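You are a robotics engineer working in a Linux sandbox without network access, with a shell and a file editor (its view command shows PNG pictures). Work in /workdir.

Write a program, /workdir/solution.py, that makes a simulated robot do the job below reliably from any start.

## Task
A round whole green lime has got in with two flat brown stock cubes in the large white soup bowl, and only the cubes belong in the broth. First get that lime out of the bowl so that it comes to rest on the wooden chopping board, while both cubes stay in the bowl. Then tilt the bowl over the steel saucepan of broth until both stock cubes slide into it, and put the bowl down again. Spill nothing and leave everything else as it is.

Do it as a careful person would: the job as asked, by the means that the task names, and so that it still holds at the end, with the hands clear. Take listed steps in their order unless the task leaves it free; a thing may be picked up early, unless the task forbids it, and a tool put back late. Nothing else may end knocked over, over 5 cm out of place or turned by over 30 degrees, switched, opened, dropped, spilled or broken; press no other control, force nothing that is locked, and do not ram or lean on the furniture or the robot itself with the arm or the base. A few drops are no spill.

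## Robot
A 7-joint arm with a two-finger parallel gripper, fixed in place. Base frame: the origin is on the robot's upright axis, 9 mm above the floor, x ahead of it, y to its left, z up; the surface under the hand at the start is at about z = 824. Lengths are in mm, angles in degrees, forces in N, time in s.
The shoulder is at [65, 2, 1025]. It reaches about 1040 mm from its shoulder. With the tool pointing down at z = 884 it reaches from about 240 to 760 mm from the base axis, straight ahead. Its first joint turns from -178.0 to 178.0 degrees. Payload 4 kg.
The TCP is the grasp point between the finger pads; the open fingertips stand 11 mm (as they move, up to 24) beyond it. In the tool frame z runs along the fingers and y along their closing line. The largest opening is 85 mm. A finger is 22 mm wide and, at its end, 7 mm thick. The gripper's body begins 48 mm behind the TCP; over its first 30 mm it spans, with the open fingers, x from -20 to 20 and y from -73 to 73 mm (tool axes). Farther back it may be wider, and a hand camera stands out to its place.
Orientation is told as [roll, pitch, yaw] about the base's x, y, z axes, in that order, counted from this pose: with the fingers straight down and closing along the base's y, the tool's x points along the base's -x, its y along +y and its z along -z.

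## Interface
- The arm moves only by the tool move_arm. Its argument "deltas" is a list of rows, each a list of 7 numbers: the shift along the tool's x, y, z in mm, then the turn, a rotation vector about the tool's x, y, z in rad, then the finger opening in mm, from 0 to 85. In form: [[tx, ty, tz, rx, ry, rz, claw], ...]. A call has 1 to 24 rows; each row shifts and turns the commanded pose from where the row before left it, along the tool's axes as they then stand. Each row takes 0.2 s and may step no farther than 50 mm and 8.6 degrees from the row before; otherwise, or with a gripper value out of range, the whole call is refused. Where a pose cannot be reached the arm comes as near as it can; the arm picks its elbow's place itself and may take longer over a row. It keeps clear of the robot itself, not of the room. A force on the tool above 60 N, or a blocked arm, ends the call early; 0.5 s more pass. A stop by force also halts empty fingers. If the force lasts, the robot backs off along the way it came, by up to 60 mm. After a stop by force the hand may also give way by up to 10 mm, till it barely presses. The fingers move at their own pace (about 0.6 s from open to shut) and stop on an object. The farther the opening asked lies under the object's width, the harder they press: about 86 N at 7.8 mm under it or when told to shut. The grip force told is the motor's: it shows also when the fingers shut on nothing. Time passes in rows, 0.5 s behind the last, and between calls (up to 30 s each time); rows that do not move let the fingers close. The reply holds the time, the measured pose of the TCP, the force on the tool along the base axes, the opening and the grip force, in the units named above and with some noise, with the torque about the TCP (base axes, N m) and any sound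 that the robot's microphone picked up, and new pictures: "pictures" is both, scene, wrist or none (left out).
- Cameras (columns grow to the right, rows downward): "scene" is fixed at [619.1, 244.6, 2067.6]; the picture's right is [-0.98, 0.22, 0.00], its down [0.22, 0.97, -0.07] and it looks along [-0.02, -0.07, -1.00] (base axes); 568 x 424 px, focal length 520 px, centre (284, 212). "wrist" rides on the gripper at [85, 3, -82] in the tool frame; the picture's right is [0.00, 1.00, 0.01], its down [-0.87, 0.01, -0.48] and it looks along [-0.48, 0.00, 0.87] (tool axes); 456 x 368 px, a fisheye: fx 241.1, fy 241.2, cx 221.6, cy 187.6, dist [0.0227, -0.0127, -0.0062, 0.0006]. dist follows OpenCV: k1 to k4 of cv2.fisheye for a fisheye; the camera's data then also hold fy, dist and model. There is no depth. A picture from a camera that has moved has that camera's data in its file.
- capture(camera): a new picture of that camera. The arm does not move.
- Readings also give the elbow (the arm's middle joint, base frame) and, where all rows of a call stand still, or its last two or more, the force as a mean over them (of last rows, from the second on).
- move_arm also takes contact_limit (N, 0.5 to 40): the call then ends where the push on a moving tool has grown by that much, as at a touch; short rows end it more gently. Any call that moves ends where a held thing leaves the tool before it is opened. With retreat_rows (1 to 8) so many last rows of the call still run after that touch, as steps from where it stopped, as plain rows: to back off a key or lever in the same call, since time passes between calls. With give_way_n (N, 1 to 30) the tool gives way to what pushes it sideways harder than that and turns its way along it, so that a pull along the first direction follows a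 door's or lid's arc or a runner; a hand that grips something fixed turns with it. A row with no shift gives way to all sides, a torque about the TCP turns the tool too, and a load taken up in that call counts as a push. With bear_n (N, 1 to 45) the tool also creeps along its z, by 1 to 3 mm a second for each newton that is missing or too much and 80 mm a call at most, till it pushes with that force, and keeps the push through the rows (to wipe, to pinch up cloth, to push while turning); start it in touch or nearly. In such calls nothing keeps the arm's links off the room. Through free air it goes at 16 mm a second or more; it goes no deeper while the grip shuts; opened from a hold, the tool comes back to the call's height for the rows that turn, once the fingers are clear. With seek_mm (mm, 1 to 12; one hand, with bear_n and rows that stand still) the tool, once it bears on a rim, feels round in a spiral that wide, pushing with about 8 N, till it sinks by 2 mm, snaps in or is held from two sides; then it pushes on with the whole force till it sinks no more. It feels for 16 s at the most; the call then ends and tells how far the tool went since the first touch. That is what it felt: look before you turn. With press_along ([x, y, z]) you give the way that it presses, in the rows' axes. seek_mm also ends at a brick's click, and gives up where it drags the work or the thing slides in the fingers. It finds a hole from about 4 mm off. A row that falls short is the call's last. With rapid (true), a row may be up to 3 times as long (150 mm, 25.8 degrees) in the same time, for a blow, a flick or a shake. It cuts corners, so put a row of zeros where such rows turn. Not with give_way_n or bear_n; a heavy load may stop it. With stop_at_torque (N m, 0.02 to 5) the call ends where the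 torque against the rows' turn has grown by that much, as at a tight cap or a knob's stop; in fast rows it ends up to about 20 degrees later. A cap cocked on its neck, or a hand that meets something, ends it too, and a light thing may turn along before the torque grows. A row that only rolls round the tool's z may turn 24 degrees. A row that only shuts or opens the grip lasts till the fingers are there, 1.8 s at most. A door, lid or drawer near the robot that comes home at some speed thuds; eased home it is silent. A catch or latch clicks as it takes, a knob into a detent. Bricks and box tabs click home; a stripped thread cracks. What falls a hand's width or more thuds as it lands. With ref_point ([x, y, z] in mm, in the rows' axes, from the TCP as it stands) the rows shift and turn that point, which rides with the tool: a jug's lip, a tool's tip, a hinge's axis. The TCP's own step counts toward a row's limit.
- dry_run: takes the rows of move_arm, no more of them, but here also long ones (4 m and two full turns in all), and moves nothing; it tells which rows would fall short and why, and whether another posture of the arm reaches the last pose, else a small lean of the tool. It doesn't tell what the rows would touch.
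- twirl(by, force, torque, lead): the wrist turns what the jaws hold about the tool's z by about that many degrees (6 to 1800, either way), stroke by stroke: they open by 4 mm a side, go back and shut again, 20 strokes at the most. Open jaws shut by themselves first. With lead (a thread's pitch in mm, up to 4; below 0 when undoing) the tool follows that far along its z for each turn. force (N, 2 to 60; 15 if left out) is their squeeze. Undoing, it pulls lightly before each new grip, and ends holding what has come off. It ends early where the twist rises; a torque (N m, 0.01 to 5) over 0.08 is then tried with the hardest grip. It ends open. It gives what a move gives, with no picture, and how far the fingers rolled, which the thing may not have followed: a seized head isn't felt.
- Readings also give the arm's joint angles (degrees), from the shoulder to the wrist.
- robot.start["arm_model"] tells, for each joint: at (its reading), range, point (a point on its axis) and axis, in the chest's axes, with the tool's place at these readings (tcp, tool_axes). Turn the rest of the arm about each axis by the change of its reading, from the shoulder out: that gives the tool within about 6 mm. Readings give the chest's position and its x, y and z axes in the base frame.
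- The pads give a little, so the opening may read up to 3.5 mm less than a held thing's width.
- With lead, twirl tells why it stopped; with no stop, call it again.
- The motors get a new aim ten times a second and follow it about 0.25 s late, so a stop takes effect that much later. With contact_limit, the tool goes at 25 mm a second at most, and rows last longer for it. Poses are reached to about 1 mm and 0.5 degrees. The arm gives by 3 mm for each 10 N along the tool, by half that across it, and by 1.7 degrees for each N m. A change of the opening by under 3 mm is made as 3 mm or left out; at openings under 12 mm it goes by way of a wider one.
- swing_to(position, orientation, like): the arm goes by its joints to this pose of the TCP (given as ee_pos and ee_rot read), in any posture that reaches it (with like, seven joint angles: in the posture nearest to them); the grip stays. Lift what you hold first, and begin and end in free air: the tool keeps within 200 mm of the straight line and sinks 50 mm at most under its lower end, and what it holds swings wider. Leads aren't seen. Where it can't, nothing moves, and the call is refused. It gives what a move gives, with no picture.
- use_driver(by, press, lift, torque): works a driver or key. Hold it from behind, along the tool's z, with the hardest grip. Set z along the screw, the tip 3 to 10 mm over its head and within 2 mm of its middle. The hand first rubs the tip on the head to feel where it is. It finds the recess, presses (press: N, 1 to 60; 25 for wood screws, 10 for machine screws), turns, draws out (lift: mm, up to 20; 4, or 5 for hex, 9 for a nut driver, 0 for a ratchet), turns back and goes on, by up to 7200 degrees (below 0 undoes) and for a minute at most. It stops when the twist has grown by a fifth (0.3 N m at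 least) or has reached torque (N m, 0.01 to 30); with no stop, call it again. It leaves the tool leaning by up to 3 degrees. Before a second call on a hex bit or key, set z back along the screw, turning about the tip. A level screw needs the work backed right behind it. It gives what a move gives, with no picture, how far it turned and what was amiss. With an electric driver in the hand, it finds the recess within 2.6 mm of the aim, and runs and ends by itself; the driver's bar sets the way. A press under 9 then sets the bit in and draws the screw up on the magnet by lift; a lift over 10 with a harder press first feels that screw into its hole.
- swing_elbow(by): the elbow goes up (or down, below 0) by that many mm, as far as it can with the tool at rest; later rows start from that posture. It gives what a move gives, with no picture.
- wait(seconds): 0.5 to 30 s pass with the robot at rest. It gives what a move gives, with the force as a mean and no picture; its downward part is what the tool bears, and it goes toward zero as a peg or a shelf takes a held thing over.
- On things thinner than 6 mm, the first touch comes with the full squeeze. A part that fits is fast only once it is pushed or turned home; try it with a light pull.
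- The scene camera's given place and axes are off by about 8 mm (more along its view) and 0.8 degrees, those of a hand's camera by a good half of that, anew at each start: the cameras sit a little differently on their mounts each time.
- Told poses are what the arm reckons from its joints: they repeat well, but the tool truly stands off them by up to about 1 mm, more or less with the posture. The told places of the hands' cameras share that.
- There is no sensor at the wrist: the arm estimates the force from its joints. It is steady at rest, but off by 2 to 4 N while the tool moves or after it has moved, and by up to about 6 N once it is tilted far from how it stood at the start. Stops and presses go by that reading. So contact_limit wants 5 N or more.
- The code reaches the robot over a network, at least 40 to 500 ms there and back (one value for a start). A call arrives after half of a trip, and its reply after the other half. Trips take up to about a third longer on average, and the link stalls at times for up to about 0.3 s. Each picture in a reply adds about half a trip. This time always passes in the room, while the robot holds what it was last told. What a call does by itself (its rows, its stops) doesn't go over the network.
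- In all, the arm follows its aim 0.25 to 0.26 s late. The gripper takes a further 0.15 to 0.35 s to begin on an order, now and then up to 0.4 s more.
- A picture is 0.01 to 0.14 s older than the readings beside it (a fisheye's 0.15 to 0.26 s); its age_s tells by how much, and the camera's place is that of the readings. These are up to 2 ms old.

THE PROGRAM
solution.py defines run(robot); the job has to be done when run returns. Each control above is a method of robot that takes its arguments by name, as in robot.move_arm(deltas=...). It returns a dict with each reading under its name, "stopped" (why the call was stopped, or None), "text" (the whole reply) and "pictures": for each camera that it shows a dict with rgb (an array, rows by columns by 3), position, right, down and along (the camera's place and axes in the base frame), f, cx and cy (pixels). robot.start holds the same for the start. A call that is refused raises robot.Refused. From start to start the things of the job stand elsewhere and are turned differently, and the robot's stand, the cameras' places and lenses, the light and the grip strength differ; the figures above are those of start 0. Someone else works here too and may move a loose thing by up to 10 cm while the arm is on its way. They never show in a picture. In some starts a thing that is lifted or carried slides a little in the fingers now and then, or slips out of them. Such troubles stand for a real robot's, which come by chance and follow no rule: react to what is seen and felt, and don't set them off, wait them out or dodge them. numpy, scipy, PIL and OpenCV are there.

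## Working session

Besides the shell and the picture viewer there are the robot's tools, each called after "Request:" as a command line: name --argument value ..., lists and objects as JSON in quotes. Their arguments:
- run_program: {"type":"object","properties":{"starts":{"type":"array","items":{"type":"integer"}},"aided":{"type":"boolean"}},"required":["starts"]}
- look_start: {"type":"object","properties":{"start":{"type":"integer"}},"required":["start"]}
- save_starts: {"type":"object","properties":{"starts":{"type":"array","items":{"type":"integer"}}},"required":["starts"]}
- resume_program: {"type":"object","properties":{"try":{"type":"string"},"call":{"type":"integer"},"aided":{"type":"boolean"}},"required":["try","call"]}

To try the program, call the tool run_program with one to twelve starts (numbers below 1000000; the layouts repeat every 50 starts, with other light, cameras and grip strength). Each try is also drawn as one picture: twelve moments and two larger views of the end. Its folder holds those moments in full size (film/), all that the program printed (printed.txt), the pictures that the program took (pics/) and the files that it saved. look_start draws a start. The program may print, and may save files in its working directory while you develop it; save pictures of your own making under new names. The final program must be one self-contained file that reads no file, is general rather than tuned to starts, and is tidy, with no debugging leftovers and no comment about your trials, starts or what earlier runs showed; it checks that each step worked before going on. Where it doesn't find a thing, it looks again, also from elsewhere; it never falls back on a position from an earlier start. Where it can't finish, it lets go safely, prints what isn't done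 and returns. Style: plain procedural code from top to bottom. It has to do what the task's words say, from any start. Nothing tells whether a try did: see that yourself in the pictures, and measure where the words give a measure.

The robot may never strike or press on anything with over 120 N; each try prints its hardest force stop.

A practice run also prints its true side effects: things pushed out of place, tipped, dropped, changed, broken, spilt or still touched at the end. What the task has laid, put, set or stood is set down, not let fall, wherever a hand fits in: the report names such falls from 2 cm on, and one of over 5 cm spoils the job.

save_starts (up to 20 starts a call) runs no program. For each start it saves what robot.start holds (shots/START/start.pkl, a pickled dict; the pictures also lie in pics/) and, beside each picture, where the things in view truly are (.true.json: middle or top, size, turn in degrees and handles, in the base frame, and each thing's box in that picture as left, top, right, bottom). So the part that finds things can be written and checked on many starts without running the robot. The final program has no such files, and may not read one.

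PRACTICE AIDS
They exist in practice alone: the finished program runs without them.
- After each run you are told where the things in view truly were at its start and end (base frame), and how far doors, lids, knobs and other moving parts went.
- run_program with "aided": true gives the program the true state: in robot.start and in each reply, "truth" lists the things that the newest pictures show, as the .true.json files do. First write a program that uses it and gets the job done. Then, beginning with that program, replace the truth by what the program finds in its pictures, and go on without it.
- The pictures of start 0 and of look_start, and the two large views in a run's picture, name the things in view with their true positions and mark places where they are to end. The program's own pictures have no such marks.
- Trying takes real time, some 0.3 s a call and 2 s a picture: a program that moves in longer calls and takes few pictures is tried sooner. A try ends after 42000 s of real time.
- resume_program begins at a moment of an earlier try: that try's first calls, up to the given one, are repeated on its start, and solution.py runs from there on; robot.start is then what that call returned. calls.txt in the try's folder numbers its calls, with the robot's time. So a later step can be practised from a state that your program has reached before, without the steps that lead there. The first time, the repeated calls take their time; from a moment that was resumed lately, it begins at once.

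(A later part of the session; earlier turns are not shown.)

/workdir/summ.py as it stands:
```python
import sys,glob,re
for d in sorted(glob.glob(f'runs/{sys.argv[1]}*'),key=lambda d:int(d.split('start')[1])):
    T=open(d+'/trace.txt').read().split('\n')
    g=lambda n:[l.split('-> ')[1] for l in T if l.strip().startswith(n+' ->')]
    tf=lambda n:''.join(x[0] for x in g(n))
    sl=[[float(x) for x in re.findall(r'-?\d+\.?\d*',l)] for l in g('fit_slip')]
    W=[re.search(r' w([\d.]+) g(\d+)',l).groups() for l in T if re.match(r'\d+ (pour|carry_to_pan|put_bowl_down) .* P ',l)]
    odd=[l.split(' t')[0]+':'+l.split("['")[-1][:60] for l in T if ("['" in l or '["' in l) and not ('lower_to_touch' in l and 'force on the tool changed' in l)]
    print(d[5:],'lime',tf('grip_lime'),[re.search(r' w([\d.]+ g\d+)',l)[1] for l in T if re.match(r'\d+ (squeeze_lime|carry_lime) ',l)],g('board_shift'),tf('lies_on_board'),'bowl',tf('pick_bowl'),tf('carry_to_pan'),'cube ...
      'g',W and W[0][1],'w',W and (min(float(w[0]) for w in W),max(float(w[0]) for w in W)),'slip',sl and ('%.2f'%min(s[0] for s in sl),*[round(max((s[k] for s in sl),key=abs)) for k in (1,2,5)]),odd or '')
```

```bash
cd /workdir && python3 summ.py 022
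```

```text
022_start5 lime T ['47.2 g0', '45.2 g9', '45.2 g9', '45.2 g9'] ['2.83'] FTT bowl T T cubes 20 F spill F g 85 w (3.3, 10.6) slip ('0.60', -6, 3, 18) 
022_start10 lime T ['48.0 g0', '47.7 g4', '47.1 g7', '46.8 g5'] ['2.00'] FTT bowl T T cubes 20 F spill F g 58 w (9.6, 12.0) slip ('0.55', -5, -4, -8) 
022_start13 lime T ['46.1 g0', '44.4 g0', '43.5 g6', '43.5 g6', '43.5 g7'] ['4.47'] FTT bowl T T cubes 20 F spill F g 53 w (9.7, 12.0) slip ('0.55', -4, 2, -8) 
022_start17 lime T ['41.6 g1', '40.5 g8', '40.5 g8', '40.5 g8'] ['4.47'] FTT bowl T T cubes 20  spill F g 81 w (3.2, 10.0) slip ('0.59', -16, -14, 22) ['44 lower_to_touch:out of reach, approached as far as the arm can: row 4 (row 4', '45 lower_to_touch:out of reach, approached as far as the arm can: row 3 (row 3', '46 lower_to_touch:out of reach, approached as far as the arm can: row 3 (row 3']
022_start18 lime T ['48.5 g0', '51.1 g2', '47.3 g6', '47.3 g6'] ['6.00'] FTT bowl T T cubes 20 F spill F g 46 w (12.5, 12.5) slip ('0.54', -2, 2, -7) ['15 squeeze_lime:stopped in row 3: the held thing left the tool; the commande']
022_start19 lime T ['44.4 g0', '42.9 g4', '42.9 g5', '42.9 g6', '42.9 g6'] ['2.00'] FTT bowl T T cubes 20 F spill F g 86 w (12.3, 12.9) slip ('0.57', -2, -3, -5) 
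022_start55 lime T ['48.4 g0', '46.8 g5', '46.8 g5', '46.8 g5'] ['2.83'] FTT bowl T T cubes 20 F spill F g 68 w (12.0, 12.0) slip ('0.59', -1, 1, -3) 
022_start63 lime T ['44.4 g0', '43.5 g5', '43.5 g4', '43.5 g4'] ['4.47'] FTT bowl T T cubes 20 F spill F g 73 w (12.0, 12.0) slip ('0.62', 2, -1, -6) 
```

```bash
cd /workdir && ls && cat build.sh && wc -l p1_vision.py p2_motion.py p3_steps.py && cat p2_motion.py
```

```text
build.sh
dev.py
exp1.py
exp2.py
exp3.py
exp4.py
exp5.py
geo.py
head.py
kin.py
kin2.py
kin3.py
kin4.py
lib0.py
mont.py
p1_vision.py
p2_motion.py
p3_steps.py
pics
runs
shots
show.py
slips.sh
sol.py
solution.py
start0
stats.py
summ.py
t1.py
t2.py
t3.py
t4.py
t5.py
t6.py
tr.sh
v
vl.py
x1.py
x2.py
cat p1_vision.py p2_motion.py p3_steps.py > sol.py
if [ "$1" = final ]; then cp sol.py solution.py; else cat sol.py dev.py $1 > solution.py; fi
python3 -c "import solution"
  419 p1_vision.py
  165 p2_motion.py
  494 p3_steps.py
 1078 total

# ---------------------------------------------------------------- the arm

def begin(robot):
    """Everything that the steps share."""
    start = robot.start
    model = start["arm_model"]
    job = SimpleNamespace(robot=robot, reading=start, claw=OPEN, holding=None, pictures={},
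                          mount=np.zeros(6), gains={"scene": np.ones(3), "wrist": np.ones(3)})
    job.shoulder = np.add(start["chest position"], np.dot(model["point"][1], start["chest axes"]))
    job.hand_length = norm(np.subtract(model["tcp"], model["point"][5]))
    keep_pictures(job, start)
    job.early = list(job.pictures.values())
    position, rotation = tool_pose(job)
    job.camera_offset = (job.pictures["wrist"]["position"] - position) @ rotation
    return job


def keep_pictures(job, reply):
    """Pictures share their camera's mount and gain arrays, so later corrections reach them too."""
    for name, pic in (reply.get("pictures") or {}).items():
        mount = job.mount if name == "wrist" else np.zeros(6)
        job.pictures[name] = dict(pic, mount=mount, gain=job.gains[name])


def capture(job, name):
    keep_pictures(job, job.robot.capture(camera=name))
    return job.pictures[name]


def tool_pose(job):
    rotation = Rotation.from_euler("xyz", job.reading["ee_rot"], degrees=True).as_matrix()
    return np.array(job.reading["ee_pos"], float), rotation @ TOOL_DOWN


def bearing(job, point):
    return angle_of(point[:3] - job.shoulder)


def stretch(job, pose):
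    """Distance from the shoulder to the wrist."""
    return norm(pose[0] - job.hand_length * pose[1][:, 2] - job.shoulder)


def drawn_in(job, pose):
    """The pose, shifted towards the robot on its level as far as the reach demands."""
    wrist = pose[0] - job.hand_length * pose[1][:, 2] - job.shoulder
    excess = norm(wrist[:2]) - np.sqrt(WRIST_REACH ** 2 - wrist[2] ** 2)
    return pose[0] - max(excess, 0.0) * heading(angle_of(wrist)), pose[1]


def tip_length(opening):
    """How far the fingertips stand beyond the TCP."""
    return np.interp(opening, [0, 30, 45, 60, 72, 85], [FINGER_TIP, 23.5, 22, 19, 16, 11])


def rows_through(job, positions, rotations):
    position, rotation = tool_pose(job)
    rows = []
    for target, attitude in zip(positions, rotations):
        rows.append([*((target - position) @ rotation).tolist(), *turn_between(rotation, attitude).tolist(), job.claw])
        position, rotation = target, attitude
    return rows


def send(job, rows, **options):
    """One call of the arm; tells whether all its rows ran."""
    job.reading = job.robot.move_arm(deltas=rows, **options)
    keep_pictures(job, job.reading)
    return not job.reading["stopped"] and "out of reach" not in job.reading["text"]


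def move(job, poses, step=36.0, spin=6.5, claw=None, pictures="none", **options):
    """Go through the poses at up to so many mm and degrees a row; tells whether the last one was reached.

    With a thing in the hand, the arm speeds up and slows down gradually.
    """
    if claw is not None:
        job.claw = float(np.clip(claw, 0.0, OPEN))
    positions, rotations = map(np.array, zip(tool_pose(job), *poses))
    turns = np.degrees([norm(turn_between(a, b)) for a, b in zip(rotations, rotations[1:])])
    lengths = np.maximum(norm(np.diff(positions, axis=0)) / step, turns / spin) + 1e-6
    marks = np.append(0.0, np.cumsum(lengths))
    attitude_at = Slerp(marks, Rotation.from_matrix(rotations))
    ramp = 3 if job.holding and "contact_limit" not in options else 0
    stages = np.linspace(0.0, marks[-1], int(np.ceil(marks[-1] / (23 - ramp))) + 1)
    for first, last in zip(stages, stages[1:]):
        count = np.arange(1, np.ceil(last - first) + ramp + 1)
        speeds = np.minimum(np.minimum(count, count[::-1]), ramp + 1)
        along = np.minimum(first + (last - first) * np.cumsum(speeds) / speeds.sum(), marks[-1])
        places = np.transpose([np.interp(along, marks, coordinate) for coordinate in positions.T])
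        rows = rows_through(job, places, attitude_at(along).as_matrix())
        shown = pictures if last == stages[-1] else "none"
        if not send(job, rows + [[0.0] * 6 + [job.claw]] * (shown != "none"), pictures=shown, **options):
            if shown != pictures:
                capture(job, pictures)
            return False
    position, rotation = tool_pose(job)
    return norm(position - positions[-1]) < 6 and np.degrees(norm(turn_between(rotation, rotations[-1]))) < 3


def set_claw(job, opening, rows=2, **options):
    job.claw = float(np.clip(opening, 0.0, OPEN))
    send(job, [[0.0] * 6 + [job.claw]] * rows, **options)


def travel(job, pose, **options):
    """Go to a pose by a way that stays as high as its higher end."""
    position, rotation = tool_pose(job)
    way = [pose]
    if norm(pose[0][:2] - position[:2]) > 100:
        if pose[0][2] > position[2] + 20:
            corner = (at_height(position, pose[0][2]), rotation)
        else:
            corner = (at_height(pose[0], position[2]), pose[1])
        if stretch(job, corner) < WRIST_REACH:
            way.insert(0, corner)
    return move(job, way, **options)


def back_off(job, distance, **options):
    position, rotation = tool_pose(job)
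    return move(job, [(position - distance * rotation[:, 2], rotation)], step=15, **options)


def lower_to_touch(job, pose, limit, beyond):
    """Lower the held thing until it bears, to at most `beyond` under the pose; an early touch is tried again."""
    for _ in range(3):
        move(job, [(pose[0] - beyond * UP, pose[1])], step=2.5, contact_limit=limit)
        if tool_pose(job)[0][2] < pose[0][2] + 4:
            return


def view_pose(job, target, height, yaw=0.0, roll=0.0, aside=0.0):
    """Tool pose with the hand camera over a target, leaning back as far as the reach demands."""
    out = bearing(job, target)
    upright = turn(UP, out - 90 + yaw) @ TOOL_DOWN
    eye = height * (UP + 0.2 * upright[:, 0]) + aside * upright[:, 1]
    for lean in range(0, 50, 5):
        back = turn(heading(out + 90), -lean)
        rotation = back @ upright @ turn([1, 0, 0], roll)
        pose = (target[:3] + back @ eye - rotation @ job.camera_offset, rotation)
        if stretch(job, pose) < WRIST_REACH - 10:
            break
    return pose


def look_at(job, target, height, **view):
    travel(job, view_pose(job, target, height, **view), pictures="wrist",
           claw=None if job.holding else OPEN)
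    return job.pictures["wrist"]


def swing_over(job, target, height):
    """Like look_at, but by the joints and into the working posture, with the elbow up."""
    position, rotation = view_pose(job, target, height)
    orientation = Rotation.from_matrix(rotation @ TOOL_DOWN).as_euler("xyz", degrees=True)
    try:
        job.reading = job.robot.swing_to(position=position.tolist(), orientation=orientation.tolist(),
                                         like=[float(bearing(job, target)), 10, 0, 70, 0, 100, 90])
    except job.robot.Refused:
        return look_at(job, target, height)
    set_claw(job, OPEN, rows=1, pictures="wrist")
    return job.pictures["wrist"]
```

```bash
cd /workdir && cat p3_steps.py
```

```text
# ---------------------------------------------------------------- finding the bowl and the pan

def search_bowl(job):
    """Rough rim of the bowl with the lime in it; its white also sets the cameras' colour balance."""
    below = tool_pose(job)[0] - 310 * UP
    out = bearing(job, below)
    for side in (None, 0, 45, -45):
        if side is not None:
            swing_over(job, at_height(job.shoulder + 380 * heading(out + side), below[2]), 380)
            capture(job, "scene")
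        found = {}
        for name, pic in job.pictures.items():
            score, rim = spot_bowl(pic, below, 600, BOWL_RADIUS, np.arange(0.8, 1.25, 0.03), with_lime=True)
            if score > 0.5:
                found[name] = rim
                balance_white(pic, rim)
        if found:
            return found.get("wrist", found.get("scene"))
    raise Unfinished("no white bowl with a lime in it is to be seen")


def balance_white(pic, rim):
    rgb, inside = colours(pic, ring_grid(rim, rim[3] * np.linspace(0.75, 0.95, 10)))
    usable = inside & ((rgb / pic["gain"]).max(axis=-1) < 250)
    if usable.sum() > 100:
        white = np.median(rgb[usable], axis=0)
        pic["gain"] *= white.mean() / white


def measure_bowl(job):
    """Measure the bowl's rim, and with it the hand camera's mount, from four views."""
    rim = search_bowl(job)
    job.early.append(swing_over(job, rim, 340))
    job.early.append(capture(job, "scene"))
    for _ in range(4):
        views = []
        for height, view in ((340, {}), (200, dict(yaw=-80, roll=-22, aside=-50)),
                             (200, dict(yaw=-80, roll=22, aside=50)), (165, {})):
            pic = look_at(job, rim, height, **view)
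            score, seen = spot_bowl(pic, rim, 220, rim[3], np.arange(0.85, 1.16, 0.025), with_lime=True)
            if score < 0.45:
                break
            edge, rim = trace_rim(pic, seen)
            if len(edge) < 50:
                break
            views.append((pic, sight_lines(pic, edge)))
        else:
            fitted, mount, misfit = fit_rim_and_mount(views, rim)
            if misfit < 0.9 and abs(fitted[3] / BOWL_RADIUS - 1) < 0.15:
                job.bowl, job.mount[:] = fitted, mount
                job.counter_z = fitted[2] - BOWL_HEIGHT * fitted[3]
                job.board_z = job.counter_z + BOARD_HEIGHT * fitted[3]
                balance_white(pic, fitted)
                return
    raise Unfinished("the bowl could not be measured")


def locate_bowl(job):
    """Look down on the standing bowl and update its place; gives the picture."""
    height = 175
    for _ in range(6):
        pic = look_at(job, job.bowl, height)
        score, seen = spot_bowl(pic, job.bowl, height + 40, job.bowl[3])
        if score < 0.45:
            height = 330
            continue
        seen = trace_rim(pic, seen)[1]
        moved = norm(seen[:2] - job.bowl[:2])
        job.bowl[:2] = seen[:2]
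        if moved < 20 and height == 175:
            return pic
        height = 175
    raise Unfinished("the bowl is not to be seen standing on the counter")


def locate_pan(job):
    """Find the saucepan and confirm its place from two views that agree."""
    radius = PAN_RADIUS * job.bowl[3]
    level = at_height(job.bowl, job.counter_z + PAN_HEIGHT * job.bowl[3])
    for side in (None, 35, 0, -35, 70):
        if side is None:
            pictures = [capture(job, "scene"), *job.early]
        else:
            ahead = at_height(job.shoulder + 560 * heading(bearing(job, level) + side), level[2])
            pictures = [look_at(job, ahead, 330), capture(job, "scene")]
        sightings = (spot_pan(pic, level, 700, radius) for pic in pictures)
        rough = next((rim for score, rim in sightings if score > 0.42), None)
        if rough is None:
            continue
        scores, rims = zip(*(spot_pan(look_at(job, rough, 250, aside=aside), rough, 240, radius)
                             for aside in (-70, 50)))
        if min(scores) > 0.42 and norm(rims[1] - rims[0]) < 16:
            job.pan = rims[1]
            return
    raise Unfinished("the saucepan is not to be seen")


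# ---------------------------------------------------------------- the lime

def was_there_before(job, middle):
    """Whether a green thing outside the bowl is one of those that lay there from the start."""
    if norm(middle[:2] - job.bowl[:2]) < 0.7 * job.bowl[3]:
        return False
    return any(norm(patch[0] - middle) < 32 for pic in job.early for patch in lime_outlines(pic, middle, 70, 1.5))


def sight_lime(job, pic, around, half):
    """Middle and outline of our lime in a picture, or None."""
    patches = lime_outlines(pic, around, half, 0.6 if half < 200 else 2.0)
    return next((patch for patch in patches if not was_there_before(job, patch[0])), None)


def search_lime(job, near):
    near = at_height(near, job.board_z + 12)
    for shift in (0, 200, -200):
        pic = look_at(job, near + shift * heading(bearing(job, near) + 90), 360)
        patch = sight_lime(job, pic, near, 450) or sight_lime(job, capture(job, "scene"), near, 600)
        if patch:
            return patch[0]
    raise Unfinished("the lime is not to be seen")


def measure_lime(job, near):
    """Place, size and axis of the lime from two views that agree."""
    for _ in range(5):
        views = []
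        for aside in (-55, 55):
            pic = look_at(job, near, 195, aside=aside)
            patch = sight_lime(job, pic, near, 130)
            if patch is None:
                near = search_lime(job, near)
                break
            near = patch[0]
            views.append((pic, sight_lines(pic, patch[1])))
        else:
            lime = fit_lime(views, near)
            if lime["misfit"] < 1.2 and 12 < lime["middle"][2] - job.counter_z < 75:
                return lime
    raise Unfinished("the lime could not be measured")


def room_at_bowl(job, pose, opening, within):
    """Least gap between the bowl's wall and the hand on its way along its axis to a pose."""
    outer, tip = opening / 2 + 7, tip_length(opening)
    corners = np.array([(sx * x, sy * y, z - back) for sx in (-1, 1) for sy in (-1, 1) for back in (0, 15, 30, 45)
                        for x, y, z in ((11, outer, tip), (11, outer + 8, tip - 35), (20, 70, -48))])
    points = pose[0] + corners @ pose[1].T - job.bowl[:3]
    wall = wall_radius(job.bowl[3], -points[:, 2])
    off_axis = norm(points[:, :2])
    return np.maximum(wall - 4 - off_axis if within else off_axis - wall - 6, points[:, 2]).min()


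def plan_lime_grasp(job, lime):
    """Tool pose and width for a deep grip across the lime's waist, or as near to that as the bowl allows."""
    to_bowl = job.bowl[:2] - lime["middle"][:2]
    within = norm(to_bowl) < 0.7 * job.bowl[3]
    deepest = lime["middle"][2] - job.counter_z - CUBE_TOP * job.bowl[3] - 2 if within else lime["radius"] - 7
    easy = bearing(job, lime["middle"]) - 120
    choices = []
    for skew, penalty in ((0, 0), (12, 1.5), (-12, 1.5), (25, 5), (-25, 5), (90, 8)):
        yaw = easy + (lime["yaw"] + skew - easy + 90) % 180 - 90
        width = 2 * lime["radius"] * norm(heading(skew) * [1.0, 1.22, 0.0])
        for lean in (0, 8, 15) if within else (0, -10, -20, -30):
            rotation = turn(heading(angle_of(to_bowl) + 90), lean) @ turn(UP, yaw) @ TOOL_DOWN
            for depth in np.clip([8, 10, 12, 14, 16], 0, max(deepest, 8)):
                pose = (lime["middle"] - (tip_length(width) - depth) * rotation[:, 2], rotation)
                room = min(room_at_bowl(job, pose, width + LIME_MARGIN, within), 2.5)
                choices.append((room + 0.4 * depth - penalty - 0.05 * abs(lean), pose, width))
    return max(choices, key=lambda choice: choice[0])[1:]


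def squeeze_lime(job, width):
    """Close in small steps, each by way of a wider opening, until the lime is just held."""
    job.claw = float(width + 4)
    while job.claw > width - 8:
        job.claw -= 1.0 if job.reading["grip_force"] > 1.2 else 2.0
        send(job, [[0.0] * 6 + [job.claw + extra] for extra in (5.5, 0.0, 0.0)])
        if job.reading["grip_force"] > LIME_GRIP:
            return True
    return False


def grip_lime(job, lime):
    """Go down round the lime, if it still lies where it did, and grip it; tells whether that worked."""
    (position, rotation), width = plan_lime_grasp(job, lime)
    above = (position - 75 * rotation[:, 2], rotation)
    if not travel(job, above, claw=width + LIME_MARGIN, pictures="wrist"):
        return False
    patch = sight_lime(job, job.pictures["wrist"], lime["middle"], 130)
    if patch is None or norm(patch[0] - lime["middle"]) > 6:
        return False
    move(job, [(position, rotation)], step=5, contact_limit=6)
    if norm(tool_pose(job)[0] - position) < 6 and squeeze_lime(job, width):
        job.holding, job.lime_grasp = "lime", tool_pose(job)
        return True
    set_claw(job, width + LIME_MARGIN)
    move(job, [above], step=15)
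    return False


def holds_lime(job):
    """Whether the fingers feel the lime, or the newest picture shows it between them."""
    position, rotation = tool_pose(job)
    rgb = colours(job.pictures["wrist"], level_grid(position + 8 * rotation[:, 2], 9, 1.0))[0]
    return job.reading["grip_force"] > 2.0 or is_green(rgb).mean() > 0.7


def free_spot(job, pic, around, half):
    """The roomiest bare place on the board within reach, and its room."""
    grid, room = bare_wood(pic, at_height(around, job.board_z), half)
    distance = stretch(job, (grid + 70 * UP, TOOL_DOWN))
    merit = np.where(distance < WRIST_REACH, np.minimum(room, 60) - 0.03 * distance, -np.inf)
    best = np.unravel_index(merit.argmax(), merit.shape)
    return grid[best], room[best]


def find_board(job):
    """A bare place on the chopping board, and the picture from close by that confirms it."""
    for side in (None, 0, -35, 35):
        if side is None:
            pictures = job.early
        else:
            ahead = at_height(job.shoulder + 560 * heading(bearing(job, job.bowl) + side), job.board_z)
            pictures = [look_at(job, ahead, 380)]
        spot, room = max((free_spot(job, pic, job.bowl, 560) for pic in pictures), key=lambda found: found[1])
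        if room > 20:
            pic = look_at(job, spot, 280)
            spot, room = free_spot(job, pic, spot, 300)
            if room > LIME_ROOM:
                return spot, pic
    raise Unfinished("no bare place on a chopping board is to be seen")


def carry_lime(job, lime, spot, board_picture):
    """Lift the lime just over the bowl's rim, carry it low and set it down, unless it slips out."""
    position, rotation = job.lime_grasp
    stand = lime["radius"] + 1 + norm(position - lime["middle"])
    over_rim = at_height(position - 30 * rotation[:, 2], job.bowl[2] + stand + 12)
    beyond_rim = norm(spot[:2] - position[:2]).clip(0, 100) * heading(angle_of(spot - position))
    way = [(position - 30 * rotation[:, 2], rotation), (over_rim, rotation), (over_rim + beyond_rim, rotation)]
    for _ in range(4):
        rotation = turn(UP, bearing(job, spot) - 90) @ TOOL_DOWN
        way += [(spot + (stand + height) * UP, rotation) for height in (35, 20)]
        arrived = move(job, way, step=22, pictures="wrist")
        if not holds_lime(job):
            job.holding = None
            return
        if arrived and board_shift(board_picture, job.pictures["wrist"], spot + 100 * rotation[:, 0]) < 12:
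            lower_to_touch(job, (spot + stand * UP, rotation), limit=7, beyond=4)
            release_lime(job)
            return
        back_off(job, 60)
        spot, board_picture = find_board(job)
        way = [(spot + (stand + 80) * UP, rotation)]
    raise Unfinished("the lime could not be set down on the board")


def release_lime(job):
    """Open in two steps, so that the lime settles between the fingers."""
    width = job.reading["width"]
    set_claw(job, width + 5, rows=4)
    set_claw(job, width + 15, rows=3)
    job.holding = None


def bring_lime_to_board(job, near):
    """Move the lime, from wherever it lies, until it is seen at rest on the board; gives the lime."""
    board = None
    for _ in range(8):
        lime = measure_lime(job, near)
        near = lime["middle"]
        if lies_on_board(job.pictures["wrist"], lime, job.board_z):
            return lime
        board = board or find_board(job)
        if norm(near[:2] - job.bowl[:2]) < 220:
            locate_bowl(job)
        if grip_lime(job, lime):
            carry_lime(job, lime, *board)
            near = at_height(tool_pose(job)[0], job.board_z + lime["radius"])
            back_off(job, 55)
    raise Unfinished("the lime did not come to rest on the board")


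# ---------------------------------------------------------------- the bowl

def tool_for(job, centre, attitude):
    """The tool's pose that gives the held bowl this pose."""
    offset, turned = bowl_in_tool(job.bowl[3], job.slip)
    rotation = attitude @ turned.T
    return centre - rotation @ offset, rotation


def bowl_pose(job):
    offset, turned = bowl_in_tool(job.bowl[3], job.slip)
    position, rotation = tool_pose(job)
    return position + rotation @ offset, rotation @ turned


def holds_bowl(job):
    return job.reading["grip_force"] > 2.0 and job.reading["width"] > 1.5


def check_grip(job, twist_limit=15):
    """Update the bowl's slip from the newest picture; tells whether the hold is still good."""
    if not holds_bowl(job):
        return False
    score, slip = fit_slip(job.pictures["wrist"], tool_pose(job), job.bowl[3], job.slip)
    if score > 0.45:
        job.slip = slip
    return job.reading["width"] < job.wall + 3 and abs(job.slip[0]) < 14 and abs(job.slip[1]) < twist_limit


def firmly_held(job):
    """Whether the bowl sits in the fingers much as it was gripped."""
    return check_grip(job) and job.reading["width"] > 0.6 * job.wall and job.slip[4] < 12


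def pick_bowl(job):
    """Grip the rim, as near to the robot as its elbow allows, and lift the bowl a little."""
    job.slip = np.zeros(5)
    for swing in range(20, 100, 5):
        job.stand = (job.bowl[:3].copy(), turn(UP, bearing(job, job.bowl) - swing))
        position, rotation = tool_for(job, *job.stand)
        if stretch(job, (position, rotation)) > WRIST_NEAR:
            break
    above = (position - 75 * rotation[:, 2], rotation)
    if not travel(job, above, claw=RIM_OPENING, pictures="wrist"):
        return False
    seen = spot_bowl(job.pictures["wrist"], job.bowl, 200, job.bowl[3])[1]
    if seen is None or norm(seen[:2] - job.bowl[:2]) > 8:
        return False
    move(job, [(position, rotation)], step=5, contact_limit=7)
    if norm(tool_pose(job)[0] - position) < 3:
        set_claw(job, 0)
    if not holds_bowl(job) or job.reading["width"] > 18:
        set_claw(job, RIM_OPENING)
        move(job, [above], step=15)
        return False
    job.holding, job.wall = "bowl", job.reading["width"]
    return move(job, [(position + 30 * UP, rotation)], step=8, pictures="wrist") and firmly_held(job)


def carry_to_pan(job):
    """Bring the level bowl over the pan, until the hand camera shows the pan where it is expected."""
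    height = job.pan[2] + 145
    way = [tool_for(job, at_height(job.stand[0], height - 25), job.stand[1])]
    short = 25
    for _ in range(4):
        out = bearing(job, job.pan)
        centre = at_height(job.pan, height) - 35 * heading(out + 90) - short * heading(out)
        pose = drawn_in(job, tool_for(job, centre, turn(UP, out - 15)))
        if not (move(job, way + [pose], step=20, pictures="wrist") and firmly_held(job)):
            return False
        way = []
        score, seen = spot_pan(job.pictures["wrist"], job.pan, 240, job.pan[3])
        if score < 0.28:
            short += 50
        elif norm(seen[:2] - job.pan[:2]) > 14:
            job.pan[:2] = seen[:2]
        else:
            return True
    job.pan = None
    return False


def pouring_pose(job, tilt, lip_side):
    """The tool's pose for a tilt of the bowl, with the lip over the pan and bowl and hand clear of it.

    The lip lies `lip_side` from the point opposite the grip. The bowl swings round as it tips, which
    keeps the wrist on the robot's side, and draws its lip back, as the cubes leave with some speed.
    """
    pan, radius = job.pan[:3], job.bowl[3]
    flow = bearing(job, pan) - np.interp(tilt, [0, 60, 100], [60, 105, 115])
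    attitude = turn(heading(flow + 90), tilt) @ turn(UP, flow + lip_side)
    lip = pan + np.interp(tilt, [0, 50, 72, 100, 125], [55, 0, -25, -25, -10]) * heading(flow)
    centre = lip - radius * attitude @ heading(-lip_side)
    position, rotation = tool_for(job, centre, attitude)
    lowest = (centre + bowl_shell(radius) @ attitude.T)[:, 2].min()
    wrist = position[2] - job.hand_length * rotation[2, 2]
    gap = np.interp(tilt, [0, 70], [40, 16])
    return position + max(pan[2] + gap - lowest, pan[2] + 50 - wrist) * UP, rotation


def choose_lip_side(job):
    """The nearer the lip lies opposite the grip, the less the bowl twists, but the farther the arm stretches."""
    for lip_side in (30, 45, 60, 75):
        poses = [pouring_pose(job, tilt, lip_side) for tilt in (65, 85, 105)]
        if all(norm(drawn_in(job, pose)[0] - pose[0]) < 25 for pose in poses):
            return lip_side
    raise Unfinished("the saucepan is out of reach")


def tilt_bowl(job, start, end, lip_side, spin):
    tilts = np.linspace(start, end, int(abs(end - start) / 5) + 2)
    way = [drawn_in(job, pouring_pose(job, tilt, lip_side)) for tilt in tilts]
    return move(job, way, step=15, spin=spin, pictures="wrist")


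def pour(job):
    """Tip the bowl in stages until it looks empty or the hold gives, then level it again."""
    lip_side = choose_lip_side(job)
    tilt = 0
    for goal, spin in ((40, 5), (70, 4), (86, 2.5), (102, 2.5), (114, 2.5), (125, 2.5)):
        arrived = tilt_bowl(job, tilt, goal, lip_side, spin)
        good = check_grip(job, twist_limit=30)
        centre, attitude = bowl_pose(job)
        tilt = min(np.degrees(np.arccos(attitude[2, 2])), goal)
        if not (arrived and good):
            break
        if tilt > 95 and not shows_cubes(job.pictures["wrist"], centre, attitude, job.bowl[3]):
            break
    if holds_bowl(job):
        position, rotation = tool_pose(job)
        lift = 0.8 * max(job.slip[0], 0) * UP
        job.slip[0] = 0.0
        way = [pouring_pose(job, back, lip_side) for back in np.linspace(tilt, 0, 12)[1:]]
        move(job, [drawn_in(job, (place + lift, turned)) for place, turned in [(position, rotation), *way]],
             step=20, spin=6.5, pictures="wrist")


def put_bowl_down(job):
    """Set the bowl back where it stood and draw the fingers off its rim.

    A twist in the fingers is undone by the wrist; a sag rights itself as the counter takes the weight.
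    """
    centre, attitude = job.stand
    for height, step in ((max(tool_pose(job)[0][2] - centre[2], 45), 20), (45, 20), (16, 10)):
        check_grip(job)
        if not holds_bowl(job):
            break
        height = max(height, min(16 + job.slip[0], 45))
        job.slip[:2] = 0.0, np.clip(job.slip[1], -40, 25)
        move(job, [tool_for(job, centre + height * UP, attitude)], step=step, spin=4, pictures="wrist")
    if holds_bowl(job):
        lower_to_touch(job, tool_for(job, centre, attitude), limit=10, beyond=12)
    set_claw(job, job.reading["width"] + 8)
    set_claw(job, RIM_OPENING)
    job.holding = None
    back_off(job, 75)


def pour_cubes(job):
    job.pan = None
    tipped = False
    for _ in range(8):
        if job.pan is None:
            locate_pan(job)
            viewpoint, before = tool_pose(job), job.pictures["wrist"]
        if count_cubes(locate_bowl(job), job.bowl) == 0:
            break
        if pick_bowl(job) and carry_to_pan(job):
            pour(job)
            tipped = True
        if job.holding:
            put_bowl_down(job)
    else:
        raise Unfinished("there are still cubes in the bowl")
    if not tipped:
        raise Unfinished("the bowl was empty before it was tipped")
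    travel(job, viewpoint, pictures="wrist")
    if shows_spill(before, job.pictures["wrist"], job.pan):
        raise Unfinished("something like a cube now lies beside the saucepan")


# ---------------------------------------------------------------- the job

def clear_hand(job):
    """Put back whatever is still held, and raise the hand over the work."""
    if job.holding == "bowl":
        put_bowl_down(job)
    elif job.holding == "lime":
        position, rotation = job.lime_grasp
        travel(job, (at_height(position, job.bowl[2] + 65), rotation), step=20)
        lower_to_touch(job, job.lime_grasp, limit=7, beyond=0)
        release_lime(job)
    position, rotation = tool_pose(job)
    height = max(position[2], job.robot.start["ee_pos"][2] - 80)
    move(job, [drawn_in(job, (at_height(position, height), rotation))], step=25)


def run(robot):
    job = begin(robot)
    undone = "the lime is not on the board and the cubes are not in the saucepan"
    try:
        measure_bowl(job)
        lime = bring_lime_to_board(job, job.bowl[:3] - 0.4 * job.bowl[3] * UP)
        undone = "the cubes are not both in the saucepan"
        pour_cubes(job)
        undone = "the lime has not stayed on the board"
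        bring_lime_to_board(job, lime["middle"])
    except (Unfinished, robot.Refused) as reason:
        print(f"Not done: {undone} ({reason}).")
    clear_hand(job)
```

```bash
cd /workdir && cat p1_vision.py
```

```text
"""Move the lime from the soup bowl to the board, then pour the stock cubes into the saucepan.

Lengths are in mm and angles in degrees, in the base frame unless said otherwise.
A rim is an array [x, y, z, radius]; a pose is a pair (position, rotation matrix).
"""
from types import SimpleNamespace

import cv2
import numpy as np
from scipy import ndimage
from scipy.optimize import least_squares
from scipy.spatial.transform import Rotation, Slerp

UP = np.array([0.0, 0.0, 1.0])
TOOL_DOWN = np.diag([-1.0, 1.0, -1.0])

# Rough sizes to search with; the true ones are measured.
BOWL_RADIUS = 70.0
LIME_RADIUS = 23.0

# Proportions, in radii of the bowl's rim.
BOWL_HEIGHT = 0.91
BOWL_FOOT = 0.43
BOWL_FOCUS = 0.09       # the wall is part of a sphere whose middle lies this far over the rim
CUBE_TOP = 0.28         # over the counter, as they lie in the bowl
BOARD_HEIGHT = 0.30
PAN_RADIUS = 1.305
PAN_HEIGHT = 1.48

OPEN = 85.0
FINGER_TIP = 24.0       # beyond the TCP, with the fingers shut
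WRIST_REACH = 714.0     # from the shoulder, with the elbow still bent
WRIST_NEAR = 285.0      # and with the elbow not yet folded up
LIME_GRIP = 4.5         # N: enough to hold the lime, which bruises easily
LIME_MARGIN = 11.0      # opening beyond the lime's width
LIME_ROOM = 30.0        # bare wood needed round the lime's place
WALL_LEAN = 24.5        # of the bowl's wall where it is gripped
RIM_DEPTH = 42.0        # fingertips down the bowl's wall
RIM_OPENING = 30.0


class Unfinished(Exception):
    """The job cannot be carried on."""


# ---------------------------------------------------------------- geometry

def norm(v):
    return np.linalg.norm(v, axis=-1)


def unit(v):
    return v / np.maximum(norm(v), 1e-9)[..., None]


def heading(angle):
    a = np.radians(angle)
    return np.stack([np.cos(a), np.sin(a), 0 * a], axis=-1)


def angle_of(v):
    return np.degrees(np.arctan2(v[1], v[0]))


def turn(axis, angle):
    return Rotation.from_rotvec(unit(np.asarray(axis, float)) * np.radians(angle)).as_matrix()


def turn_between(a, b):
    """Rotation vector from a to b, in a's axes."""
    return Rotation.from_matrix(a.T @ b).as_rotvec()


def at_height(point, z):
    return np.array([point[0], point[1], z], float)


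def wall_radius(radius, depth):
    """The bowl's outer radius at a depth under its rim."""
    focus = BOWL_FOCUS * radius
    squared = radius ** 2 + focus ** 2 - (np.maximum(depth, 0) + focus) ** 2
    return np.sqrt(np.maximum(squared, (BOWL_FOOT * radius) ** 2))


def bowl_shell(radius):
    """Points on the bowl's outside, from the middle of its rim."""
    spokes = heading(np.arange(0.0, 360.0, 10.0))
    return np.concatenate([wall_radius(radius, depth) * spokes - depth * UP
                           for depth in np.linspace(0, BOWL_HEIGHT * radius, 9)])


# ---------------------------------------------------------------- cameras

def camera(pic, mount=None):
    """Place and axes (as rows) of a picture's camera, corrected for how it sits on its mount."""
    mount = pic["mount"] if mount is None else mount
    axes = np.array([pic["right"], pic["down"], pic["along"]], float)
    place = np.asarray(pic["position"], float) + mount[:3] @ axes
    return place, Rotation.from_rotvec(mount[3:]).as_matrix() @ axes


def project(pic, points, mount=None):
    place, axes = camera(pic, mount)
    q = (points - place) @ axes.T
    off = np.maximum(np.hypot(q[..., 0], q[..., 1]), 1e-9)
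    theta = np.arctan2(off, q[..., 2])
    if "dist" in pic:
        radial = theta * np.polyval([*pic["dist"][::-1], 1.0], np.minimum(theta, 1.5) ** 2)
    else:
        radial = np.tan(np.minimum(theta, 1.5))
    return np.stack([pic["cx"] - 0.5 + pic["f"] * radial * q[..., 0] / off,
                     pic["cy"] - 0.5 + pic.get("fy", pic["f"]) * radial * q[..., 1] / off], axis=-1)


def colours(pic, points):
    """White-balanced colours at a grid of points, and which of them the picture covers."""
    uv = project(pic, points).astype(np.float32)
    rgb = np.asarray(pic["rgb"], np.float32) * pic["gain"].astype(np.float32)
    rows, columns = rgb.shape[:2]
    inside = (uv >= 1).all(axis=-1) & (uv[..., 0] < columns - 2) & (uv[..., 1] < rows - 2)
    return cv2.remap(rgb, uv, None, cv2.INTER_LINEAR, borderMode=cv2.BORDER_REPLICATE), inside


def level_grid(centre, half, cell):
    steps = np.arange(-half, half + cell / 2, cell)
    x, y = np.meshgrid(steps, steps)
    return np.stack([x, y, 0 * x], axis=-1) + centre[:3]


def ring_grid(centre, radii, count=120):
    spokes = heading(np.arange(count) * 360.0 / count)
    return centre[:3] + spokes[:, None, :] * np.asarray(radii)[None, :, None]


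def sight_lines(pic, points):
    """Unit directions to points, in the camera's own axes."""
    place, axes = camera(pic)
    return unit((points - place) @ axes.T)


def is_green(rgb):
    r, g, b = np.moveaxis(rgb, -1, 0)
    return (g - b > 0.24 * (g + b) + 3) & (g > 0.96 * r)


def is_brown(rgb, depth=0.14):
    r, g, b = np.moveaxis(rgb, -1, 0)
    return (r - b > depth * (r + b) + 3) & (r > 1.12 * g)


# ---------------------------------------------------------------- rims

def disc_mean(image, outer, inner=0.0):
    reach = int(outer) + 1
    distance = np.hypot(*np.mgrid[-reach:reach + 1, -reach:reach + 1])
    kernel = ((distance <= outer) & (distance >= inner)).astype(np.float32)
    return cv2.filter2D(image.astype(np.float32), -1, kernel / kernel.sum(), borderType=cv2.BORDER_CONSTANT)


def ring_score(image, inside, radius, signed):
    """For each centre, how well edges follow a circle; signed ones must be brighter within."""
    image = cv2.GaussianBlur(image, (0, 0), 0.8)
    gy, gx = np.gradient(image)
    slope = (gx + 1j * gy) * inside
    reach = int(radius) + 3
    y, x = np.mgrid[-reach:reach + 1, -reach:reach + 1]
    weight = np.exp(-0.5 * ((np.hypot(x, y) - radius) / 0.9) ** 2)
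    order = 1 if signed else 2
    edges = np.exp(1j * order * np.angle(-slope)) * np.abs(slope) / (np.abs(slope) + 3.0)
    kernel = np.exp(1j * order * np.arctan2(y, x)) * weight / weight.sum()
    return sum(cv2.filter2D(part(edges).astype(np.float32), -1, part(kernel).astype(np.float32),
                            borderType=cv2.BORDER_CONSTANT) for part in (np.real, np.imag))


def paleness(rgb):
    return rgb @ np.array([0.7, 0.7, -0.4], np.float32)


def spot_bowl(pic, around, half, radius, scales=(1.0,), with_lime=False):
    """Score and rim of the best pale circle near a point; its apparent size tells its height."""
    cell = 3.0 if half > 300 else 2.0
    grid = level_grid(around, half, cell)
    rgb, inside = colours(pic, grid)
    place = camera(pic)[0]
    best = (0.0, None)
    for scale in scales:
        size = radius * scale / cell
        score = ring_score(paleness(rgb), inside, size, signed=True)
        if with_lime:
            score *= np.minimum(disc_mean(is_green(rgb) & inside, 0.9 * size) / 0.04, 1.0)
        peak = np.unravel_index(score.argmax(), score.shape)
        if score[peak] > best[0]:
            best = (score[peak], np.append(place + (grid[peak] - place) / scale, radius))
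    return best


def spot_pan(pic, around, half, radius):
    """Score and rim of the best two-edged circle with brown broth in it near a point."""
    cell, lip = 2.0, 6.0
    grid = level_grid(around, half, cell)
    rgb, inside = colours(pic, grid)
    score = np.mean([ring_score(rgb[..., 2].copy(), inside, size / cell, signed=False)
                     for size in (radius, radius - lip)], axis=0)
    score *= np.minimum(disc_mean(is_brown(rgb) & inside, 0.85 * radius / cell) / 0.2, 1.0)
    peak = np.unravel_index(score.argmax(), score.shape)
    return score[peak], np.append(grid[peak], radius)


def trace_rim(pic, rim):
    """Points of the bowl's outer edge in the rim's plane, and the rim fitted to them."""
    for band in (6.0, 3.0):
        radii = rim[3] + np.arange(-band, band + 0.05, 0.1)
        grid = ring_grid(rim, radii)
        rgb, inside = colours(pic, grid)
        fall = -ndimage.gaussian_filter1d(paleness(rgb), 6, axis=1, order=1, mode="nearest")
        strong = inside.all(axis=1) & (fall.max(axis=1) > 0.25 * np.median(fall.max(axis=1)))
        points = grid[np.arange(len(grid)), fall.argmax(axis=1)][strong]
        if len(points) < 30:
            return points, rim
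        fit = least_squares(lambda c: norm(points[:, :2] - c[:2]) - c[2], rim[[0, 1, 3]],
                            loss="cauchy", f_scale=0.6)
        rim = np.array([fit.x[0], fit.x[1], rim[2], fit.x[2]])
    return points[np.abs(fit.fun) < 1.5], rim


def fit_rim_and_mount(views, rim):
    """One rim and the hand camera's mount error from (picture, sight lines) pairs; also the misfit."""
    spread = np.array([4.0, 4.0, 8.0, 0.007, 0.007, 0.007])

    def misses(v):
        result = []
        for pic, lines in views:
            place, axes = camera(pic, v[4:10] * spread)
            rays = lines @ axes
            offset = (place + rays * ((v[2] - place[2]) / rays[:, 2:]) - v[:3])[:, :2]
            twice = 2 * np.arctan2(offset[:, 1], offset[:, 0])
            oval = v[10] * np.cos(twice) + v[11] * np.sin(twice)
            blur = v[12] * (place[2] - v[2]) / pic["f"]
            result.append(norm(offset) - v[3] - oval - blur)
        return result

    fit = least_squares(lambda v: np.concatenate([*misses(v), v[4:12], 3 * v[12:]]),
                        np.append(rim, np.zeros(9)))
    misfit = max(np.sqrt(np.mean(miss ** 2)) for miss in misses(fit.x))
    return fit.x[:4], fit.x[4:10] * spread, misfit


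# ---------------------------------------------------------------- lime, cubes and board

def lime_outlines(pic, around, half, cell=0.6):
    """Round green patches of a lime's size in a level plane, as (middle, outline), nearest first."""
    grid = level_grid(around, half, cell)
    rgb, inside = colours(pic, grid)
    green = ndimage.binary_fill_holes(is_green(rgb) & inside).astype(np.uint8)
    brush = cv2.getStructuringElement(cv2.MORPH_ELLIPSE, (int(18 / cell) | 1,) * 2)
    green = cv2.morphologyEx(green, cv2.MORPH_OPEN, brush)
    found = []
    for contour in cv2.findContours(green, cv2.RETR_EXTERNAL, cv2.CHAIN_APPROX_NONE)[0]:
        outline = grid[contour[:, 0, 1], contour[:, 0, 0]]
        middle = outline.mean(axis=0)
        ray = middle - camera(pic)[0]
        area = cv2.contourArea(contour)
        size = cell * np.sqrt(area * abs(ray[2]) / norm(ray) / np.pi) / LIME_RADIUS
        if 0.7 < size < 1.5 and area > 0.85 * cv2.contourArea(cv2.convexHull(contour)):
            found.append((middle, outline[::max(1, len(outline) // 60)]))
    return sorted(found, key=lambda patch: norm(patch[0] - around[:3]))


def fit_lime(views, middle):
    """The spheroid that the sight lines of several views graze."""
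    def misses(v):
        axis = turn(heading(v[5] - 90), v[6]) @ heading(v[5])
        squash = np.eye(3) + (1 / v[4] - 1) * np.outer(axis, axis)
        result = []
        for pic, lines in views:
            place, axes = camera(pic)
            rays = lines @ axes @ squash
            result.append(norm(np.cross(rays, (v[:3] - place) @ squash)) / norm(rays) - v[3])
        return np.concatenate(result)

    fits = [least_squares(lambda v: np.append(misses(v), [40 * (v[4] - 1.18), v[6] / 30]),
                          [*middle, LIME_RADIUS, 1.18, yaw, 0.0], loss="soft_l1", f_scale=0.5,
                          x_scale=[1, 1, 1, 1, 0.05, 10, 10]) for yaw in (0.0, 60.0, 120.0)]
    v = min(fits, key=lambda fit: fit.cost).x
    return {"middle": v[:3], "radius": v[3], "yaw": v[5], "slope": v[6],
            "misfit": np.percentile(np.abs(misses(v)), 75)}


def count_cubes(pic, rim):
    """Number of cubes in the standing bowl, by the brown area."""
    grid = level_grid(rim[:3] - 0.65 * rim[3] * UP, rim[3], 1.0)
    rgb, inside = colours(pic, grid)
    brown = is_brown(rgb) & inside & (norm(grid[..., :2] - rim[:2]) < 0.75 * rim[3])
    return int(np.ceil(ndimage.binary_opening(brown, iterations=2).sum() / (0.115 * rim[3] ** 2) - 0.25))


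def shows_spill(before, after, pan):
    """Whether a brown patch has turned up beside the pan between two pictures from one place."""
    grid = level_grid(pan, 2 * pan[3], 1.0)
    rgb, inside = colours(after, grid)
    old = ndimage.binary_dilation(is_brown(colours(before, grid)[0], 0.1), iterations=4)
    beside = inside & (norm(grid[..., :2] - pan[:2]) > pan[3])
    return ndimage.binary_opening(is_brown(rgb, 0.22) & beside & ~old, iterations=3).any()


def bare_wood(pic, around, half):
    """A level grid of points and each one's distance from the nearest that is not bare board."""
    cell = 2.0
    grid = level_grid(around, half, cell)
    rgb, inside = colours(pic, grid)
    rgb = cv2.GaussianBlur(rgb, (0, 0), 1.0) + 1.0
    labels, count = ndimage.label(ndimage.binary_opening(is_brown(rgb) & inside, iterations=3))
    if count == 0:
        return grid, np.zeros(inside.shape)
    board = labels == 1 + np.argmax(ndimage.sum(rgb[..., 2], labels, range(1, count + 1)))
    tint = np.log(np.stack([rgb[..., 0] / rgb[..., 1], rgb[..., 1] / rgb[..., 2], rgb[..., 1]], axis=-1))
    alike = (np.abs(tint - np.median(tint[board], axis=0)) < [0.12, 0.2, 0.6]).all(axis=-1)
    taken = ndimage.binary_opening(~(alike & ndimage.binary_dilation(board, iterations=2)))
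    return grid, cell * ndimage.distance_transform_edt(np.pad(~taken, 1))[1:-1, 1:-1]


def board_shift(before, after, around):
    """How far the pattern of wood round a point has moved between two pictures."""
    cell, wide, narrow = 2.0, 210, 90
    wood = [is_brown(colours(pic, level_grid(around, half, cell))[0]).astype(np.float32)
            for pic, half in ((before, wide), (after, narrow))]
    best = cv2.minMaxLoc(cv2.matchTemplate(*wood, cv2.TM_SQDIFF))[2]
    return norm(cell * np.array(best) - (wide - narrow))


def lies_on_board(pic, lime, board_z):
    foot = lime["middle"] - lime["radius"] * UP
    grid, room = bare_wood(pic, at_height(foot, board_z), 200)
    around = np.abs(norm(grid[..., :2] - foot[:2]) - 1.6 * lime["radius"]) < 4
    return abs(foot[2] - board_z) < 11 and np.mean(room[around] > 0) > 0.6


# ---------------------------------------------------------------- the bowl in the hand
# The bowl's own frame lies in the middle of its rim, with z up and x away from the gripped side.
# A slip is [sag, twist, swivel, sideways, outwards]: turns about the tool's x, y, z and shifts along its y, z.

def bowl_in_tool(radius, slip):
    """The bowl's pose in the tool's frame after one slip, or after each of many."""
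    slip = np.asarray(slip, float)
    attitude = (turn([0, 1, 0], -WALL_LEAN) @ turn(UP, -90) @ TOOL_DOWN).T
    centre = attitude @ [radius + 2.5, 0.0, 0.0] - (RIM_DEPTH - FINGER_TIP) * UP
    pinch = 15.0 * UP
    turned = Rotation.from_euler("xzy", slip[..., [0, 2, 1]], degrees=True).as_matrix()
    return turned @ (centre - pinch) + pinch + slip[..., 2:] * [0, 1, 1], turned @ attitude


def bowl_edges(radius, slips, eye):
    """For each slip: points on the rim and the outline, a step across the edge at each, and which show."""
    centres, attitudes = bowl_in_tool(radius, slips)
    centres, axis = centres[:, None, :], attitudes[:, None, :, 2]
    circle = heading(np.arange(0.0, 360.0, 7.5))
    spokes = circle @ attitudes.swapaxes(1, 2)
    rim = centres + (radius - 0.5) * spokes

    focus = centres + BOWL_FOCUS * radius * axis
    ratio = radius / norm(eye - focus)[..., None]
    to_eye = unit(eye - focus)
    side = unit(np.cross(axis, to_eye))
    around = circle[:, :1] * side + circle[:, 1:2] * np.cross(to_eye, side)
    grazed = ratio * to_eye + np.sqrt(np.maximum(1 - ratio ** 2, 0)) * around
    outline = focus + radius * grazed
    depth = ((centres - outline) * axis).sum(axis=-1) / radius

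    points = np.concatenate([rim, outline], axis=1)
    across = np.concatenate([unit(np.cross(np.cross(axis, spokes), rim - eye)), grazed], axis=1)
    exists = np.concatenate([np.ones(depth.shape, bool), (depth > 0.05) & (depth < 0.8)], axis=1)
    return points, across, exists & ~behind_fingers(points, eye)


def behind_fingers(points, eye):
    """Which points of the tool's frame the nearly shut fingers hide from the hand camera."""
    rays = points - eye
    crossing = eye + rays * ((11 - eye[0]) / np.minimum(rays[..., :1], -1e-6))
    span = 15 + 1.3 * np.maximum(-8 - crossing[..., 2], 0)
    return (points[..., 0] < 11) & (crossing[..., 2] < FINGER_TIP) & (np.abs(crossing[..., 1]) < span)


def fit_slip(pic, tool, radius, last):
    """The slip whose bowl edges best match the hand camera's picture, and how well they do."""
    grey = cv2.GaussianBlur(np.asarray(pic["rgb"], np.float32)[..., :2].mean(axis=-1), (0, 0), 1.2)
    gy, gx = np.gradient(grey)
    slope = gx + 1j * gy
    edges = np.exp(2j * np.angle(slope)) * np.abs(slope) ** 2 / (np.abs(slope) ** 2 + 4.0)
    fields = {blur: ndimage.gaussian_filter(edges, blur) for blur in (4.0, 2.5, 1.0)}

    def match(slips, blur):
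        points, across, shown = bowl_edges(radius, slips, (camera(pic)[0] - tool[0]) @ tool[1])
        uv, beside = project(pic, tool[0] + np.array([points, points + across]) @ tool[1].T)
        seen = ndimage.map_coordinates(fields[blur], [uv[..., 1], uv[..., 0]], order=1)
        agreement = (seen * np.exp(-2j * np.angle((beside - uv) @ [1, 1j]))).real
        return (agreement * shown).sum(axis=1) / (shown.sum(axis=1) + 10)

    def refine(slip):
        draws = np.random.default_rng(0)
        for blur, spread in ((4.0, 3.0), (2.5, 2.0), (2.5, 1.5), (1.0, 1.2), (1.0, 0.8), (1.0, 0.5), (1.0, 0.3)):
            slips = np.vstack([slip, slip + spread * draws.standard_normal((200, 5))])
            scores = match(slips, blur) - 4e-4 * (slips[:, 2:4] ** 2).sum(axis=1)
            slip = slips[scores.argmax()]
        return scores.max(), slip

    best = refine(last)
    if best[0] < 0.55:
        slips = np.mgrid[-4:61:4, -64:65:4, 0:1, 0:1, -4:25:4].reshape(5, -1).T.astype(float)
        seeds = slips[np.argsort(match(slips, 4.0))[-10:]]
        best = max([best, *map(refine, seeds)], key=lambda found: found[0])
    return best


def shows_cubes(pic, centre, attitude, radius):
    """Whether anything brown is seen through the held bowl's opening."""
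    opening = ring_grid(np.zeros(3), radius * np.sqrt(np.linspace(0.01, 0.8, 60)))
    rgb, inside = colours(pic, centre + opening @ attitude.T)
    return np.mean(is_brown(rgb) & inside) > 0.004
```

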